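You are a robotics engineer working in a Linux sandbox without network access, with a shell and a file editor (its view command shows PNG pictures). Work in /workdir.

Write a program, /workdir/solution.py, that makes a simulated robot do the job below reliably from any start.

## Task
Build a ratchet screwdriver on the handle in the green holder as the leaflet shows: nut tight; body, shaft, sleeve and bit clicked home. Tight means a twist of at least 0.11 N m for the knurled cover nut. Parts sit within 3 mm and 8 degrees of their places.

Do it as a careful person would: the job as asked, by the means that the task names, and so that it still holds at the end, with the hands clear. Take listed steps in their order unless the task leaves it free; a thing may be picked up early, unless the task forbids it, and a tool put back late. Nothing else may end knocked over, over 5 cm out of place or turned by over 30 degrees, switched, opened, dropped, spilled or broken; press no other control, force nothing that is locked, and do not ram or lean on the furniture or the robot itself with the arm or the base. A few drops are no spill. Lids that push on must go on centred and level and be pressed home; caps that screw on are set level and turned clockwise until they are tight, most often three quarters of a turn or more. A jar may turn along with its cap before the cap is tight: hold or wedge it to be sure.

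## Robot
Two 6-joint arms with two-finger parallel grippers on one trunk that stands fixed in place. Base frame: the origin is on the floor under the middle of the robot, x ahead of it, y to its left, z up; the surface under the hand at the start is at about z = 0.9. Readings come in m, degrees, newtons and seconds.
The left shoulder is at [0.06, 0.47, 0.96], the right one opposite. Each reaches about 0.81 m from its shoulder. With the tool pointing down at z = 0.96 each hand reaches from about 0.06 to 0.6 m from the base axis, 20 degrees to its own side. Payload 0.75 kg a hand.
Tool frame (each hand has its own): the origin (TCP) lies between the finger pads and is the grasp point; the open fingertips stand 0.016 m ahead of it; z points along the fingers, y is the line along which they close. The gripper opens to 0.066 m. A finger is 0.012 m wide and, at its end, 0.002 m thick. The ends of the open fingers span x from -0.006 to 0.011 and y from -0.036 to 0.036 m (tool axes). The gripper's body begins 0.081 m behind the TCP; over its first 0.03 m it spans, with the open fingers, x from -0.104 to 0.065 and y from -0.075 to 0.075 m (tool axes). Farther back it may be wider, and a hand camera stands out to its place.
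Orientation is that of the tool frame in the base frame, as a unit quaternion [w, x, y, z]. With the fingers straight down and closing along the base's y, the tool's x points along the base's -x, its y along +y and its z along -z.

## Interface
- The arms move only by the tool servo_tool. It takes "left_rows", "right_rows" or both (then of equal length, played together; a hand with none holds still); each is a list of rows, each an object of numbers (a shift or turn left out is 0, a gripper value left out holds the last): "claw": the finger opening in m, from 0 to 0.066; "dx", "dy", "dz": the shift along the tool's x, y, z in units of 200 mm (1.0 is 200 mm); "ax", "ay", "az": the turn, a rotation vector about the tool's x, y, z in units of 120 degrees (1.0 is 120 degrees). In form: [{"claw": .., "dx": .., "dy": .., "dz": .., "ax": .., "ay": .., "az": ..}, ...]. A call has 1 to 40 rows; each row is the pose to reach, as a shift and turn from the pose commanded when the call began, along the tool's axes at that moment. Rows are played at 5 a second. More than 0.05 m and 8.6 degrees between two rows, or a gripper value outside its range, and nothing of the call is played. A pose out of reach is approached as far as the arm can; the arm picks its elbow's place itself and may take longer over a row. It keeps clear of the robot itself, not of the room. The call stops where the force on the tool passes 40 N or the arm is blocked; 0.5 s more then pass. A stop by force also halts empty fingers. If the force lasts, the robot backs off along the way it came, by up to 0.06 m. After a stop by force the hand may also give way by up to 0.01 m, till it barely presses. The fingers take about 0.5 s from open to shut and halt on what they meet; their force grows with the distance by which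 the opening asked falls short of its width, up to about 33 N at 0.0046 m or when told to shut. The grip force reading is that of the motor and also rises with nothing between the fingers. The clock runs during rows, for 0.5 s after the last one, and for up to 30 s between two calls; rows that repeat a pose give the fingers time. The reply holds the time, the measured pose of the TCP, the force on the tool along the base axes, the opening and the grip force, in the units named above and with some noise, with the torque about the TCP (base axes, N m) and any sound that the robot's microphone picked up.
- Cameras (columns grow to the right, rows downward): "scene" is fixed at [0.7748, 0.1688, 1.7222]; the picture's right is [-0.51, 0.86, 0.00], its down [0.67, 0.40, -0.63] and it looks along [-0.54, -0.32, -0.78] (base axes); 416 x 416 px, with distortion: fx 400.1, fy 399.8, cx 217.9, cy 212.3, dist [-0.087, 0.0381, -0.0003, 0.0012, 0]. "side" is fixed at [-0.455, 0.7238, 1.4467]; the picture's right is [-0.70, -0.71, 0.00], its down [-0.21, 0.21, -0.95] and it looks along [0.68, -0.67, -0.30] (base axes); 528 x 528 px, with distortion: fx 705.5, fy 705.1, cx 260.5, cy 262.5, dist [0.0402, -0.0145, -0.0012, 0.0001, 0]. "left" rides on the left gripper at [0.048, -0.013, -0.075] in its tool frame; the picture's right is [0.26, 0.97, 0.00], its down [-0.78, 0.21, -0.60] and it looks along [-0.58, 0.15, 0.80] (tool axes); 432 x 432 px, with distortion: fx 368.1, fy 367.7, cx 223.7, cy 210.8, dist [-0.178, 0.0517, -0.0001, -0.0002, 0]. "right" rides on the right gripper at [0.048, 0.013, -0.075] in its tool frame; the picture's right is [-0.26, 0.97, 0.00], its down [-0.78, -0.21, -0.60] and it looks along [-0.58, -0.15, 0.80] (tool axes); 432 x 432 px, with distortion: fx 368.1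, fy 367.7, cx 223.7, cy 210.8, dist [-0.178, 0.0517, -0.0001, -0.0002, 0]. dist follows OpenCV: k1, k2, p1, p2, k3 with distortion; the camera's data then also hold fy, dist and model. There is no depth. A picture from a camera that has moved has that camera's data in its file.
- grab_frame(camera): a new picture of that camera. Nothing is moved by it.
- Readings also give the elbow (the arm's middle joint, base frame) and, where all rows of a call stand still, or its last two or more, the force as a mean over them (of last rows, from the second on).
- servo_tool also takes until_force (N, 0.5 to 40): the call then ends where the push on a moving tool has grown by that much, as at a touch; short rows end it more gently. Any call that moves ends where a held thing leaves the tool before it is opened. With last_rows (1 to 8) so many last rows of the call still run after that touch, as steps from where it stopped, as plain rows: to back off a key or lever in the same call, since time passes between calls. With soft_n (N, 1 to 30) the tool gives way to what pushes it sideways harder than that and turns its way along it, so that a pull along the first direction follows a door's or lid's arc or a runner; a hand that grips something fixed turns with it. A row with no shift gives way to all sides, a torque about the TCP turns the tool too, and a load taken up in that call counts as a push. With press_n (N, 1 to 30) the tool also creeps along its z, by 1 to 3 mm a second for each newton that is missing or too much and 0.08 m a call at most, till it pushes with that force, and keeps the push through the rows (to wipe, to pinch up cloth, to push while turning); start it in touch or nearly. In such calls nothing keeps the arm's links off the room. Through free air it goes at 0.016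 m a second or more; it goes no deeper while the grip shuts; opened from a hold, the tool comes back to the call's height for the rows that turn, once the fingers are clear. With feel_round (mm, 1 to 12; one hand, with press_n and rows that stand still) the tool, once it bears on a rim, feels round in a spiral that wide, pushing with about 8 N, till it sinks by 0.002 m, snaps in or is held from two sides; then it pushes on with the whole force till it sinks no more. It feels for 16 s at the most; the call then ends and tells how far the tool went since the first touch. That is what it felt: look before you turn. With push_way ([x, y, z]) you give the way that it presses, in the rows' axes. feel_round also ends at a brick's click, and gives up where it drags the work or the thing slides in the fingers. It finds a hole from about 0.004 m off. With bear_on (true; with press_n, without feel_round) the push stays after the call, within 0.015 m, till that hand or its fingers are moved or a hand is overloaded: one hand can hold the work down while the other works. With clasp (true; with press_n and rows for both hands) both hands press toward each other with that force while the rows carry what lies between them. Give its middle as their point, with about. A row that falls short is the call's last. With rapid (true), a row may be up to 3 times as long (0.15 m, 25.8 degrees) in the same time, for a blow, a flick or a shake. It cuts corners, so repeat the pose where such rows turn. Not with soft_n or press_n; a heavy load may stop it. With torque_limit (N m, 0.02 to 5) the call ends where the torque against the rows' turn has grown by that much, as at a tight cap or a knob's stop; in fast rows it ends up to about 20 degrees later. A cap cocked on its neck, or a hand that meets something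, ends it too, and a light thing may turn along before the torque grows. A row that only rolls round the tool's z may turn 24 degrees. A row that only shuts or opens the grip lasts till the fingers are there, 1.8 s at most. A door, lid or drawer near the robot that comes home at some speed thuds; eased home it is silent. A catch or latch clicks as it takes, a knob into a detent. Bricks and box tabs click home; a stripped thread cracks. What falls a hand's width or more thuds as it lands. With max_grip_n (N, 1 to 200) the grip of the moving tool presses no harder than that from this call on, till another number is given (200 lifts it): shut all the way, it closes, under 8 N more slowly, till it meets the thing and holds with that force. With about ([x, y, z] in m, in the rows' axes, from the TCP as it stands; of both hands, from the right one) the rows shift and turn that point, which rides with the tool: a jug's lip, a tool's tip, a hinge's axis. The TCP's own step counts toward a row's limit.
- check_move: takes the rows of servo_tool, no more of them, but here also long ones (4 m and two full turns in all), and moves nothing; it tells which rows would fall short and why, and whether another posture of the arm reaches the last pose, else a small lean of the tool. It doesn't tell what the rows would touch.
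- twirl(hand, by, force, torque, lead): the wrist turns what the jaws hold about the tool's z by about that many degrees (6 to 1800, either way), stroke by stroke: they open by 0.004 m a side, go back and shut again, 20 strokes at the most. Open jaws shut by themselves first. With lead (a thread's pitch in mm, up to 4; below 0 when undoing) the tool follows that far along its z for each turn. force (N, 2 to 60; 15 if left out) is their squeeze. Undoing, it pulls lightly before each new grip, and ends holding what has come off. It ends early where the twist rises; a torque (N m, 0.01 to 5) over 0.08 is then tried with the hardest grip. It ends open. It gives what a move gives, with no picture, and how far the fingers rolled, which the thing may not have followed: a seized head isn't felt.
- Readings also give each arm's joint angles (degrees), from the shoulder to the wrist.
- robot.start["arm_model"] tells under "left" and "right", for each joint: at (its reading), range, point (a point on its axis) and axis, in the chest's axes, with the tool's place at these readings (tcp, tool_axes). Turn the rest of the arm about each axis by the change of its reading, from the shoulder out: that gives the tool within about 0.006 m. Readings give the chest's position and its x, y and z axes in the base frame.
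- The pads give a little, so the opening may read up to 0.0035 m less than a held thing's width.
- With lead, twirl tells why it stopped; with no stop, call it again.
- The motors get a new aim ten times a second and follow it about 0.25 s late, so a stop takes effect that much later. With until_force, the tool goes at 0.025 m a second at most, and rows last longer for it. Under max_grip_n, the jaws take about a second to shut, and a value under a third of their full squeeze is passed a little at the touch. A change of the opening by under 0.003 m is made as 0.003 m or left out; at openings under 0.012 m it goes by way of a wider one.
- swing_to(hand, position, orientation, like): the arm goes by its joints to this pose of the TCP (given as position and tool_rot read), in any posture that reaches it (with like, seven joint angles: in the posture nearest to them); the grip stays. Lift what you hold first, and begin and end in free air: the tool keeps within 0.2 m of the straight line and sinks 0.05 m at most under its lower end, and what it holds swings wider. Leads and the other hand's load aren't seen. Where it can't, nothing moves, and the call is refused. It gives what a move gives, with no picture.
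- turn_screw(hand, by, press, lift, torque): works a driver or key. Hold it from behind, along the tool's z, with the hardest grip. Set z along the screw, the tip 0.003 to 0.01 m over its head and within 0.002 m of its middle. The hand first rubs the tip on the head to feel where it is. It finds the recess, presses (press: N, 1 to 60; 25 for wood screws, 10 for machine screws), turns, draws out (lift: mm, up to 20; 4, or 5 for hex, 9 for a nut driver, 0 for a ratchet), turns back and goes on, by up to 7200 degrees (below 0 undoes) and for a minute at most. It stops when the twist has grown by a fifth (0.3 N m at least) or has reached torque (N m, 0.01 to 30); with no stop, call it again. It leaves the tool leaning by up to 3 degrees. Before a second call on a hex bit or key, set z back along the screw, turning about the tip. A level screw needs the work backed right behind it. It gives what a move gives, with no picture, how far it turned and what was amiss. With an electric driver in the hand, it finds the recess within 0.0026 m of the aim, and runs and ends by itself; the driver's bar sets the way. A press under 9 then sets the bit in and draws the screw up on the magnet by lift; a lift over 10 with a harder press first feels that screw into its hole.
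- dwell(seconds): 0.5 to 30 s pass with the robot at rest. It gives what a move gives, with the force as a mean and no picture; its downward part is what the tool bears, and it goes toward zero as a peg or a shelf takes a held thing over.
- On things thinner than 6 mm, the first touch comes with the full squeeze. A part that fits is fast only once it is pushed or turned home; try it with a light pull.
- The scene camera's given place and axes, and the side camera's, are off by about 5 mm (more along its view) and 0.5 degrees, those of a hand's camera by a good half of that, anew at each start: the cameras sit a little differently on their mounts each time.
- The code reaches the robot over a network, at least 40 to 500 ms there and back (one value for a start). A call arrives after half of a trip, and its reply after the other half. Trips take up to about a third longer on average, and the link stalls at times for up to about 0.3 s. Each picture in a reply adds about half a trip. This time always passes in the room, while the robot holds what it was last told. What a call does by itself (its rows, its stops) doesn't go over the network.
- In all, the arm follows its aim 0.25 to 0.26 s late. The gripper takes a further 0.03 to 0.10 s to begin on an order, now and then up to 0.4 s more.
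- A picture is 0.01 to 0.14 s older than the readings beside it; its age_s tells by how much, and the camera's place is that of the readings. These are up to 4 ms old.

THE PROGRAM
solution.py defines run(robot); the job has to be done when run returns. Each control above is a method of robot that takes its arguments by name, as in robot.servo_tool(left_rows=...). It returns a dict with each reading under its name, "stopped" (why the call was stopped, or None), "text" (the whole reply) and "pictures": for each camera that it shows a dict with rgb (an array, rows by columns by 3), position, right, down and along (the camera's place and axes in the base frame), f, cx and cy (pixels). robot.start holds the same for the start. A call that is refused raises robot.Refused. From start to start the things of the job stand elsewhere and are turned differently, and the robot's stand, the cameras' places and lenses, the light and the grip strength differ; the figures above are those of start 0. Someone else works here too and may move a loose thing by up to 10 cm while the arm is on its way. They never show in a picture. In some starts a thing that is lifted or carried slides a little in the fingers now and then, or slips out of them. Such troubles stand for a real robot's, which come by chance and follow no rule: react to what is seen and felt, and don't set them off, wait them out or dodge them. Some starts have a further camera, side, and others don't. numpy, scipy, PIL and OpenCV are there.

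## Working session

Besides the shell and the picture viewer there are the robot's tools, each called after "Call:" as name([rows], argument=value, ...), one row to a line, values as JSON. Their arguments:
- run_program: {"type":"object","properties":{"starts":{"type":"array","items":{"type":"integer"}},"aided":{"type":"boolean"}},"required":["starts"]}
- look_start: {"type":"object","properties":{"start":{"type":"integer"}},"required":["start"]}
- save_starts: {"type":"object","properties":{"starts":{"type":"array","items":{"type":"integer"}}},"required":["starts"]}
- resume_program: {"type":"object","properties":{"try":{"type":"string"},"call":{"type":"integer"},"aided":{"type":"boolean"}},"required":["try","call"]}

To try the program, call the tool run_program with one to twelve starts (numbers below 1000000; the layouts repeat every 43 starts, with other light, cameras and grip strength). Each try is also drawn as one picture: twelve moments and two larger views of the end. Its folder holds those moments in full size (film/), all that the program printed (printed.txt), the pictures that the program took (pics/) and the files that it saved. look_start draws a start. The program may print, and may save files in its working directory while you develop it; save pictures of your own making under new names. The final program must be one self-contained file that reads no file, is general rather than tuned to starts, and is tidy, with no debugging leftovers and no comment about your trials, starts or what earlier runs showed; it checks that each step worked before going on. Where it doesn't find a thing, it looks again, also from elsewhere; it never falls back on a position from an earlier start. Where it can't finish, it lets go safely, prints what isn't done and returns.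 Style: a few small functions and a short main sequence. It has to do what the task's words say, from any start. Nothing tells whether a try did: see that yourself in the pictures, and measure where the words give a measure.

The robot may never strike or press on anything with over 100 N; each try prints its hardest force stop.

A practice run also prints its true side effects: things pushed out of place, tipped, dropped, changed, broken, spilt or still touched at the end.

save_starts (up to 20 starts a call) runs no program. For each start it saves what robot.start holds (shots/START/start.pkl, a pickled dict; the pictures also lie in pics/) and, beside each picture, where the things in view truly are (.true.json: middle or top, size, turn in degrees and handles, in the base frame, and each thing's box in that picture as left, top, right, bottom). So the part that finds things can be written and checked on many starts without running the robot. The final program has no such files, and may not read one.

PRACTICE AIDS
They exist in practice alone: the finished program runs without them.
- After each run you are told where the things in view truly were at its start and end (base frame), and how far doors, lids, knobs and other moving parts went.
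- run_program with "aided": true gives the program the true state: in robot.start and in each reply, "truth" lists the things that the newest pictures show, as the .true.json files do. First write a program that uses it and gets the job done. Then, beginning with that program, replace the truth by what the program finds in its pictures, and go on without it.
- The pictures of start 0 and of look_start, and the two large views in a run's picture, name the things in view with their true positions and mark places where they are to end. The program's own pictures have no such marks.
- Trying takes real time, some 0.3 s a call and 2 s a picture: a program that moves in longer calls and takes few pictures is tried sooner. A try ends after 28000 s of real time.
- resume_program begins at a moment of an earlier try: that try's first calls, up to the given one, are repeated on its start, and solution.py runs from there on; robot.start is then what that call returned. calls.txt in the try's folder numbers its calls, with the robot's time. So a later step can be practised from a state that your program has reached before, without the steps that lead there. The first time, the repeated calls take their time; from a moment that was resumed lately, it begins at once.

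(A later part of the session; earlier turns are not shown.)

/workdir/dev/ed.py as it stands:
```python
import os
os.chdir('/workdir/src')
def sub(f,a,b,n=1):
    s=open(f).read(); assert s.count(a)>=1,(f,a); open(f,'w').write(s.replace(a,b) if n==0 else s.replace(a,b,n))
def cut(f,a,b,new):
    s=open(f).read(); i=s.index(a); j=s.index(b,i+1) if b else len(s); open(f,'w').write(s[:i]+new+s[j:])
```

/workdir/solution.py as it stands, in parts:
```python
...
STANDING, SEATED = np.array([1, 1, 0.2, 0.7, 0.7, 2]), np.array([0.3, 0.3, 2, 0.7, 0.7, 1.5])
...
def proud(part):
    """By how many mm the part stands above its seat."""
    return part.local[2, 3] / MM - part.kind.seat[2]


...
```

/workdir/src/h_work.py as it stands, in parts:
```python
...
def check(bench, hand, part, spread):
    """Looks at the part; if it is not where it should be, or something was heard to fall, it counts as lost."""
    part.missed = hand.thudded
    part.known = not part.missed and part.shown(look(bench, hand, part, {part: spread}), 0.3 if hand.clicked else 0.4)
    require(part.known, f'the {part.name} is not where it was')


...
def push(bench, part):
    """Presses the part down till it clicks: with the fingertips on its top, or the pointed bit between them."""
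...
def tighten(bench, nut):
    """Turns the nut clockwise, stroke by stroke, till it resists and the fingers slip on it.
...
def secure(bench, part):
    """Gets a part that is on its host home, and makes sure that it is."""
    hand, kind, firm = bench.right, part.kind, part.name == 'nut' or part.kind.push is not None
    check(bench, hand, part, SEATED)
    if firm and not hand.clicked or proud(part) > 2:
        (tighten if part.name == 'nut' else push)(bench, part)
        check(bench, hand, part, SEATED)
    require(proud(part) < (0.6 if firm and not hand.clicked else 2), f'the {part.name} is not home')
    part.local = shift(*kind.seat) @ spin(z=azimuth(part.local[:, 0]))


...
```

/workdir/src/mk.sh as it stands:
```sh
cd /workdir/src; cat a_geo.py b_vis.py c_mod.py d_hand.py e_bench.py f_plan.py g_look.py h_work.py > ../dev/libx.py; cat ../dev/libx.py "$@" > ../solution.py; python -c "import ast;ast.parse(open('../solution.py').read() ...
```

```bash
cd /workdir; grep -nE "MOUNT|DONE|stroke|nut:|!!" runs/052_start111/log.txt | cut -c1-150 | head -60; echo; grep -nE "MOUNT|DONE|stroke|nut:|!!" runs/053_start77/log.txt | cut -c1-150 | sed -n 1,75p
```

```text
1:MOUNT nut call 471 clock 1085.4 real 329
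3:   look 141 r d3.5 [-1.5 0.3 -1.4 0.1 0.1 -0.1] 0.66  nut:0.63 [0.1 0.0 -0.0 -0.2 0.2 -0.0] T 
4:   look 142 r d0.7 [-0.2 0.5 0.5 0.0 0.0 -0.0] 0.62  nut:0.61 [-0.1 0.2 -0.0 0.1 -0.0 -0.0] T 
5:   look 143 r d0.8 [-0.1 -0.0 -0.4 -0.0 0.0 0.0] 0.62  nut:0.64 [-0.0 0.1 0.0 0.2 -0.1 -0.0] T 
8:   look 144 r d4.0 [-0.2 -0.5 0.8 -0.1 -0.1 0.2] 0.60 body:0.62 nut:0.66 [0.3 -0.2 0.1 -0.6 0.2 -1.1] T 
9:   look 145 r d0.8 [0.1 0.3 -0.3 0.1 0.0 0.1] 0.60 body:0.62 nut:0.68 [0.0 -0.0 -0.0 0.0 0.0 -0.1] T 
12:   look 146 r d0.8 [0.0 0.8 -0.3 0.0 0.0 -0.0] 0.62 body:0.60 nut:0.68 [0.0 -0.0 -0.1 0.1 -0.6 0.0] T 
14:   look 147 r d0.9 [0.5 -0.6 -0.1 -0.0 -0.1 -0.0] 0.63  nut:0.72 [0.2 -0.2 4.0 0.1 -0.2 -0.0] T 
15:   look 148 r d4.0 [-1.7 0.4 -3.6 -0.2 0.0 0.4] 0.61  nut:0.60 [-0.2 0.4 -1.6 0.0 -0.3 0.0] T 
16:   look 149 r d1.1 [0.3 1.1 0.8 0.0 -0.1 0.1] 0.56/0.58  nut:0.70 [-0.2 1.0 0.3 0.1 -0.2 0.0] T 
17:  stroke [-0.01  0.08  0.16  0.16] F[-1.8, -5.4, -3.7] w38.1
18:   look 150 r d0.6 [-0.4 0.0 0.1 -0.1 0.0 -0.0] 0.59  nut:0.69 [-0.3 0.2 -0.3 0.2 0.0 0.0] T 
19:  stroke [0.05 0.13 0.2  0.23] F[4.0, 2.6, 1.6] w37.8
20:   look 151 r d0.6 [0.1 -0.3 0.4 -0.1 -0.1 -0.0] 0.58  nut:0.68 [0.4 -0.2 -0.1 0.2 0.5 -0.0] T 
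21:  stroke [0.04 0.15 0.19 0.12] F[-2.2, -5.2, -1.3] w37.8
22:   look 152 r d0.7 [0.4 -0.1 0.2 0.0 0.0 0.0] 0.58  nut:0.68 [-0.0 -0.2 -0.3 -0.0 -0.3 0.0] T 
23:  stroke [-0.05  0.09  0.15  0.15] F[-1.8, -4.2, 0.1] w38.3
24:   look 153 r d0.6 [0.0 -0.2 0.4 0.1 0.0 0.1] 0.57  nut:0.69 [-0.0 -0.1 -0.5 -0.2 -0.2 0.0] T 
25:  stroke [0.06 0.14 0.14 0.2 ] F[-4.2, -8.2, -3.4] w37.8
26:   look 154 r d0.6 [0.1 -0.3 -0.0 -0.1 0.0 0.0] 0.58  nut:0.70 [0.2 -0.0 -0.4 0.0 0.1 -0.0] T 
27:  stroke [-0.03  0.09  0.18  0.12] F[1.0, -1.9, -0.1] w37.8
28:   look 155 r d0.6 [-0.3 0.6 0.2 0.0 -0.0 -0.0] 0.61  nut:0.71 [-0.3 -0.2 -0.5 0.4 -0.2 0.0] T 
29:  stroke [0.09 0.07 0.18 0.15] F[4.0, 1.3, 0.7] w38.3
30:   look 156 r d0.6 [-0.1 0.0 0.2 -0.0 -0.0 0.0] 0.63  nut:0.74 [0.0 -0.1 -0.3 0.1 0.1 -0.0] T 
31:  stroke [-0.03  0.11  0.06  0.16] F[1.3, -0.5, 0.0] w38.1
32:   look 157 r d0.6 [0.0 -0.0 -0.2 -0.0 0.0 -0.1] 0.63  nut:0.70 [0.3 0.0 -0.4 0.0 0.2 -0.0] T 
33:  stroke [0.11 0.11 0.16 0.39] F[-0.8, -2.5, -1.9] w37.8
34:   look 158 r d0.6 [-0.1 -0.1 0.0 0.1 -0.0 0.1] 0.57  nut:0.66 [0.1 -0.0 -0.5 -0.4 -0.0 -0.0] T 
35:  stroke [0.25 0.17 0.29 0.26] F[4.2, 1.4, 1.6] w37.8
36:   look 159 r d0.6 [0.3 -0.2 0.2 -0.0 -0.0 -0.0] 0.57  nut:0.68 [-0.2 -0.0 -0.2 -0.3 -0.4 0.0] T 
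37:  stroke [0.24 0.13 0.42 0.25] F[-0.7, -4.0, 0.4] w38.1
38:   look 160 r d4.0 [-0.5 1.0 1.1 0.1 -1.2 0.0] 0.55  nut:0.64 [0.0 -0.4 0.2 -0.4 -0.3 -0.0] T 
39:DONE nut yaw -0 T 

1:MOUNT nut call 358 clock 848.3 real 286
3:   look 93 r d4.0 [0.2 -0.0 -0.8 -0.1 -0.2 0.7] 0.76  nut:0.73 [-0.1 -0.0 -0.0 -0.1 0.2 -0.0] T 
4:   look 94 r d0.8 [-0.1 0.0 0.4 -0.1 -0.0 -0.0] 0.69  nut:0.65 [0.3 0.2 -0.0 0.1 -0.1 -0.0] T 
5:   look 95 r d0.9 [0.1 -0.3 -0.3 0.1 0.0 0.1] 0.63  nut:0.60 [0.1 0.1 0.0 -0.0 -0.0 0.0] T 
8:   look 96 r d4.0 [0.7 0.3 3.2 0.2 0.2 0.3] 0.61 body:0.71 nut:0.68 [0.2 -0.3 -0.0 -0.1 0.0 -1.4] T 
9:   look 97 r d1.7 [0.2 0.0 -0.2 0.1 -0.2 0.1] 0.58 body:0.61 nut:0.72 [-0.0 -0.1 0.0 -0.3 0.0 -0.3] T 
12:   look 98 r d0.8 [-0.0 -0.3 -0.4 -0.1 -0.0 -0.0] 0.58 body:0.45 nut:0.67 [-0.1 -0.1 0.1 -0.3 0.5 -0.2] T 
14:   look 99 r d1.0 [-0.2 0.0 -0.9 -0.1 0.0 -0.0] 0.61  nut:0.72 [0.3 0.6 2.8 -0.2 0.1 -0.0] T 
15:   look 100 r d4.0 [0.3 0.1 0.9 0.5 0.2 0.0] 0.70  nut:0.73 [-0.1 -0.3 1.4 0.3 -0.0 -0.0] T 
16:   look 101 r d1.1 [0.3 -0.2 -0.1 -0.0 -0.2 -0.0] 0.50  nut:0.47 [-0.1 -0.3 -0.0 -0.0 -0.3 0.0] T 
17:  stroke [0.05 0.04 0.08 0.12] F[-5.6, -7.3, -0.1] w38.0
18:   look 102 r d0.6 [-0.0 0.5 0.1 0.1 -0.0 0.0] 0.51  nut:0.65 [-0.3 0.1 0.1 0.3 -0.0 0.0] T 
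19:  stroke [0.06 0.13 0.03 0.13] F[4.2, 3.8, 1.3] w38.2
20:   look 103 r d0.6 [-0.3 -0.3 0.0 -0.1 0.1 0.0] 0.55  nut:0.69 [-0.1 -0.1 -0.2 -0.0 -0.4 -0.0] T 
21:  stroke [0.06 0.07 0.08 0.04] F[5.1, 5.2, 2.4] w38.0
22:   look 104 r d0.6 [0.6 -0.7 0.3 -0.2 -0.1 -0.0] 0.52  nut:0.58 [-0.1 -0.1 -0.1 -0.4 -0.4 0.0] T 
23:  stroke [-0.02 -0.04 -0.03  0.05] F[-3.3, -5.6, 0.2] w38.0
24:   look 105 r d0.7 [0.1 -0.1 0.1 -0.0 -0.0 -0.0] 0.51  nut:0.54 [-0.3 -0.2 -0.1 -0.3 0.2 0.0] T 
25:  stroke [0.02 0.07 0.11 0.07] F[-0.1, -0.9, 0.4] w38.2
26:   look 106 r d0.6 [0.3 -0.1 0.0 -0.0 -0.1 -0.0] 0.61  nut:0.79 [-0.2 -0.2 -0.9 -0.3 -0.3 -0.0] T 
27:  stroke [ 0.09 -0.01  0.11  0.04] F[-3.1, -5.2, 0.1] w38.0
28:   look 107 r d0.6 [-0.2 -0.0 0.0 -0.0 0.0 0.0] 0.51  nut:0.53 [0.1 0.0 0.4 -0.2 -0.1 0.0] T 
29:  stroke [-0.01  0.    0.08  0.04] F[-3.1, -3.7, 0.7] w38.0
30:   look 108 r d0.5 [0.3 -0.1 0.1 -0.1 -0.0 -0.0] 0.50/0.51  nut:0.61 [-0.2 -0.2 0.0 0.4 -0.0 0.0] T 
31:  stroke [0.05 0.05 0.06 0.07] F[-1.2, -2.6, 0.4] w38.2
32:   look 109 r d0.7 [-0.0 -0.0 0.1 -0.0 0.1 0.0] 0.54  nut:0.70 [0.0 -0.1 -0.9 0.1 -0.8 0.0] T 
33:  stroke [0.   0.06 0.23 0.22] F[1.2, 1.1, 1.7] w38.0
34:   look 110 r d0.9 [-0.8 0.3 -0.4 -0.1 0.2 0.0] 0.59  nut:0.70 [0.1 0.4 0.1 0.4 -1.0 -0.0] T 
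35:  stroke [0.26 0.15 0.34 0.3 ] F[1.4, 0.3, -0.5] w38.0
36:   look 111 r d0.9 [-0.1 0.4 -0.2 -0.0 0.1 0.0] 0.61  nut:0.69 [0.3 0.2 -0.2 0.1 -0.5 0.0] T 
37:  stroke [0.09 0.16 0.15 0.35] F[2.4, 1.9, 1.1] w38.2
38:   look 112 r d0.7 [-0.2 -0.4 0.1 -0.1 0.1 0.0] 0.56  nut:0.64 [0.1 -0.2 0.0 0.2 -0.6 -0.0] T 
39:  stroke [0.18 0.25] F[2.5, 0.9, -0.4] w38.0
40:   look 113 r d0.8 [-0.3 -0.2 0.2 -0.0 0.1 0.0] 0.56  nut:0.61 [-0.1 0.0 -0.2 0.1 0.1 0.0] T 
41:  stroke [0.13 0.22 0.38] F[-0.4, -1.2, 0.2] w38.0
42:   look 114 r d0.6 [-0.3 0.3 -0.5 0.1 0.1 0.0] 0.62  nut:0.70 [0.2 0.2 0.0 -0.2 -0.4 0.0] T 
43:  stroke [0.12 0.23 0.36] F[-0.6, -3.1, -0.1] w38.0
44:   look 115 r d0.5 [0.2 0.1 0.3 0.0 -0.0 -0.0] 0.56  nut:0.57 [-0.0 -0.0 -0.4 0.4 0.4 -0.0] T 
45:  stroke [0.14 0.28 0.27] F[2.3, 0.8, 0.7] w38.0
46:   look 116 r d0.5 [0.1 0.2 0.2 0.1 -0.0 0.0] 0.55  nut:0.61 [-0.2 0.2 -0.2 0.1 0.1 -0.0] T 
47:  stroke [0.1  0.25 0.39] F[-3.3, -5.2, 0.4] w38.2
48:   look 117 r d0.5 [0.3 -0.1 -0.4 -0.1 -0.1 -0.0] 0.57  nut:0.63 [0.3 -0.0 -0.3 -0.4 -0.3 -0.0] T 
49:  stroke [0.1 0.2 0.3] F[3.9, 3.7, 0.3] w38.0
50:   look 118 r d0.6 [-0.3 -0.3 0.5 -0.0 0.1 0.0] 0.53  nut:0.52 [-0.1 -0.2 0.3 0.1 -0.4 -0.0] T 
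51:  stroke [0.16 0.25 0.2 ] F[0.7, -1.3, -0.2] w38.0
52:   look 119 r d0.5 [0.4 -0.2 -0.4 -0.1 -0.0 -0.0] 0.57  nut:0.63 [0.1 -0.2 -0.4 -0.1 -0.5 0.0] T 
53:  stroke [0.15 0.31 0.39] F[1.9, 0.0, 0.8] w38.0
54:   look 120 r d1.0 [0.1 0.1 -0.3 -0.0 -0.1 -0.0] 0.56  nut:0.59 [0.1 0.1 -0.7 -0.0 0.9 -0.0] T 
55:  stroke [0.15 0.3  0.31] F[-0.6, -1.6, 0.1] w38.2
56:   look 121 r d0.7 [-0.4 0.2 0.0 0.1 0.1 0.0] 0.64  nut:0.71 [0.0 0.2 -0.3 0.0 0.9 0.0] T 
57:  stroke [0.11 0.28 0.38] F[0.5, -0.8, 0.2] w38.2
58:   look 122 r d0.8 [-0.4 -0.1 0.3 0.3 0.1 0.0] 0.62  nut:0.74 [0.1 -0.0 -0.2 0.1 0.5 -0.0] T 
59:  stroke [0.17 0.33] F[-3.0, -3.7, -0.7] w37.8
60:   look 123 r d0.9 [-0.3 0.0 0.1 0.3 0.1 0.0] 0.60  nut:0.71 [0.1 -0.0 -0.0 0.1 0.1 0.0] T 
61:  stroke [0.17 0.22 0.36] F[0.1, -1.0, 0.6] w38.0
62:   look 124 r d0.8 [0.4 0.1 -0.1 0.1 -0.1 -0.0] 0.63  nut:0.74 [-0.0 0.1 -0.0 0.4 0.2 -0.0] T 
63:  stroke [0.14 0.29 0.35] F[0.7, -0.7, 0.0] w38.0
64:   look 125 r d0.6 [-0.2 -0.1 -0.3 -0.0 0.1 0.0] 0.63  nut:0.74 [0.1 0.1 0.2 0.3 -0.8 -0.0] T 
65:  stroke [0.24 0.3 ] F[-1.8, -0.9, 0.5] w38.0
66:   look 126 r d0.7 [-0.3 0.2 0.2 0.1 0.0 0.0] 0.61  nut:0.72 [-0.0 -0.0 -0.2 -0.4 0.3 -0.0] T 
67:  stroke [0.21 0.31] F[-1.7, -2.2, 0.0] w38.0
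68:   look 127 r d0.7 [0.1 0.3 0.2 0.1 -0.0 -0.0] 0.63  nut:0.74 [-0.1 0.0 -0.2 0.1 0.5 -0.0] T 
69:  stroke [0.18 0.21] F[-4.7, -4.4, -0.1] w38.0
70:   look 128 r d4.0 [2.4 1.4 -11.3 0.4 -1.4 -0.3] 0.43/0.52  nut:0.58 [0.7 -0.9 3.4 -1.1 3.2 0.3] T 
71:!! the nut is not home call 690
73:MOUNT nut call 693 clock 1620.0 real 754
74:   look 129 r d1.4 [0.0 0.0 0.0 0.0 0.0 0.0] 0.14/0.21  nut:0.37 [0.0 0.0 0.0 0.0 0.0 0.0] T 
75:!! the nut is not where it was call 694
77:MOUNT nut call 697 clock 1626.0 real 757
79:   look 130 r d0.5 [-0.1 -0.1 0.2 0.0 0.0 0.0] 0.65  nut:0.71 [0.1 -0.0 -0.1 -0.0 0.1 0.0] T 
81:   look 131 r d0.5 [0.0 0.0 -0.1 -0.0 -0.0 -0.0] 0.65  nut:0.71 [-0.0 0.1 0.0 -0.1 -0.2 0.0] T 
83:   look 132 r d0.5 [0.0 0.0 -0.0 -0.0 -0.0 -0.0] 0.65 holder:0.65 nut:0.71 [-0.0 0.0 -0.0 -0.0 0.0 -0.0] T 
86:   look 133 r d0.5 [0.5 -0.2 0.8 0.1 -0.1 -0.0] 0.64  nut:0.71 [-0.0 0.0 -0.0 0.1 -0.0 0.0] T 
87:   look 134 r d4.0 [-1.3 0.5 -0.5 -0.5 -0.2 -0.0] 0.65  nut:0.69 [-0.0 0.4 0.3 -0.2 -0.2 0.0] T 
88:   look 135 r d1.2 [-0.3 -0.1 0.4 -0.1 0.2 -0.0] 0.59  nut:0.69 [-0.3 -0.0 -0.0 0.8 -1.2 0.0] T 
```

```bash
cd /workdir; sed -n 1,120p src/g_look.py
```

```text
# ---------------------------------------------------------------- looking

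ROUGH, COCKED = np.array([12, 12, 0, 0, 0, 1.5]), np.array([1, 1, 1, 4, 4, 1.5])
STILL, HELD = np.array([1, 1, 0.1, 0, 0, 0.4]), np.array([0.8, 0.15, 0.8, 0.5, 2, 2])
STANDING, SEATED = np.array([1, 1, 0.2, 0.7, 0.7, 2]), np.array([0.3, 0.3, 2, 0.7, 0.7, 1.5])


def travel(bench, hand, goal, opening=None):
    for other in bench.hands:
        if other is not hand and not other.resting():
            park(bench, other)
    fly(bench, hand, goal, opening)


def fly(bench, hand, goal, opening):
    load = bench.load(hand)
    hand.recall(goal)
    poses = route(hand, goal, max(hand.width(), opening or 0), Obstacles(bench.known(but=load)), load)
    hand.move(*poses, opening=opening)


def park(bench, hand):
    fly(bench, hand, hand.rest, None)
    hand.swing(hand.rest)


def pivot(thing):
    """The frame, in its parent's, in which a thing may be off: held things turn about the fingertips."""
    if not isinstance(thing.parent, Hand) or abs(thing.local[1, 2]) > 0.7:
        return frame(thing.local[:3, 3])
    return TIP @ spin(y=azimuth(thing.local[[2, 0], 2]))


def look(bench, hand, anchor, loose={}, picture=None):
    """Corrects the hand's pose by the anchor, and those of the loose things {thing: spread}, from a picture.

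    Returns how well the edges of each thing in view are matched; a few edge points say little either way."""
    picture, tool, things = picture or hand.snap(), hand.pose(), bench.known()
    loose = {**{thing: STILL for thing in things if thing.parent is None and thing is not anchor.root()},
             **{bench.handle: np.array([0.2, 0.2, 0.02, 0.4, 0.4, 0.7])}, **loose}
    pivots, masks = [pivot(thing) for thing in loose], hand.fingers(inv(hand.mount), hand.width())

    def locals_(x):
        return {thing: about @ nudged(np.eye(4), amounts) @ inv(about) @ thing.local
                for thing, about, amounts in zip(loose, pivots, x[6:].reshape(-1, 6))}

    def scene(x):
        moved, poses = locals_(x), {None: np.eye(4), hand: nudged(tool, x[:6])}
        view = inv(poses[hand] @ hand.mount)

        def placed(thing):
            if thing not in poses:
                poses[thing] = placed(thing.parent) @ moved.get(thing, thing.local)
            return poses[thing]
        return [(thing.shape, view @ placed(thing)) for thing in things] + masks

    best = -1, None, None
    for scale in (1, 3):
        spread = np.concatenate([hand.doubt(scale), *(scale * spread for spread in loose.values())])
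        score, x, owners, match = fit(picture, scene, spread * np.tile(UNITS, 1 + len(loose)))
        if np.linalg.norm(x[:3]) / MM > 3 * hand.doubt(3)[0] + 2:
            score, match = 0, 0 * match
        matches = {thing: np.r_[match[owners == k], [0.4] * 6].mean() for k, thing in enumerate(things) if (owners == k).sum() > 7}
        if score > best[0] + 0.02:
            best = score, x, matches
        if score > 0.5 and all(matches.get(thing, 1) > 0.45 for thing in (anchor, *loose) if thing.parent):
            break
    score, x, matches = best
    if score > 0.3:
        for thing, local in locals_(x).items():
            thing.local = local
        if any(match > 0.45 for thing, match in matches.items() if thing.parent is not hand):
            hand.correct(nudged(tool, x[:6]))
    return matches


def look_among(bench, hand, anchor, part, spread, candidates, picture, lead=0.03):
    """Looks at the part in whichever of the candidate poses suits the picture best; the first is given a lead."""
    results = []
    for part.local in candidates:
        results.append((look(bench, hand, anchor, {part: spread}, picture).get(part, 0) + lead * (not results), part.local))
    part.local = max(results, key=lambda result: result[0])[1]
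    return look(bench, hand, anchor, {part: spread}, picture)


def turnings(part):
    """The part's pose, and the same turned about its axis where that tells."""
    half = part.kind.symmetry // 2
    angles = sorted(range(-half, half, 10), key=abs) if half in (30, 90) and upright(part.pose()) else [0]
    return [part.local @ spin(z=angle) for angle in angles]


def watch(bench, hand, anchor, part, spread, sure=0.47, closely=False):
    """Looks at what is under the held part and at the part, which may have slid, swung or rolled in the fingers."""
    picture, local, about = hand.snap(), part.local, pivot(part)
    matches = look(bench, hand, anchor, {part: spread}, picture)
    if not part.shown(matches, sure, unseen=False):
        slides = [about @ spin(y=swing) @ shift(z=-slide) @ inv(about) @ local for slide in range(-4, 13, 4) for swing in (-12, 0, 12)]
        matches = look_among(bench, hand, anchor, part, HELD, [part.local, *slides], picture, 0.08 if part in matches else 0.58)
    if closely and part in matches:
        look_among(bench, hand, anchor, part, spread, turnings(part), picture)
        matches = look_among(bench, hand, anchor, part, spread, [part.local @ shift(z=z) for z in (0, -2.5, 2.5)], picture)
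    return matches


def sight(picture, camera, doubt, shapes, attitudes, spots, blur, masks=()):
    """The best score and pose of a group of [(shape, pose)] in a picture from a camera that is off by about doubt."""
    def trial(pose):
        def scene(x):
            view = inv(nudged(camera, x[:6]))
            return [(shape, view @ where) for shape, where in [(s, nudged(pose, x[6:]) @ p) for s, p in shapes] + list(masks)]

        score, x, _, _ = fit(picture, scene, np.r_[doubt, blur, blur, 0, 0, 0, 4] * np.tile(UNITS, 2))
        return score, nudged(pose, x[6:])

    poses = search(picture, inv(camera), shapes, attitudes, spots, blur)
    return max(map(trial, poses[:6]), key=lambda result: result[0], default=(0, None))
```

```bash
cd /workdir/src; PYTHONPATH=../dev python - <<'E'
from ed import *
sub('h_work.py', """    if firm and not hand.clicked or proud(part) > 2:
        (tighten if part.name == 'nut' else push)(bench, part)
        check(bench, hand, part, SEATED)
""", """    if part.name == 'nut':
        tighten(bench, part)
    elif firm and not hand.clicked or proud(part) > 2:
        push(bench, part)
        check(bench, hand, part, SEATED)
""")
E
sh mk.sh x_dbg.py; grep -n "def secure" -A14 ../solution.py
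```

```text
1569:def secure(bench, part):
1570-    """Gets a part that is on its host home, and makes sure that it is."""
1571-    hand, kind, firm = bench.right, part.kind, part.name == 'nut' or part.kind.push is not None
1572-    check(bench, hand, part, SEATED)
1573-    if part.name == 'nut':
1574-        tighten(bench, part)
1575-    elif firm and not hand.clicked or proud(part) > 2:
1576-        push(bench, part)
1577-        check(bench, hand, part, SEATED)
1578-    require(proud(part) < (0.6 if firm and not hand.clicked else 2), f'the {part.name} is not home')
1579-    part.local = shift(*kind.seat) @ spin(z=azimuth(part.local[:, 0]))
1580-
1581-
1582-def make_room(bench, part):
1583-    """Slides the board a little away from a part that lies too close to it for the fingers."""
```

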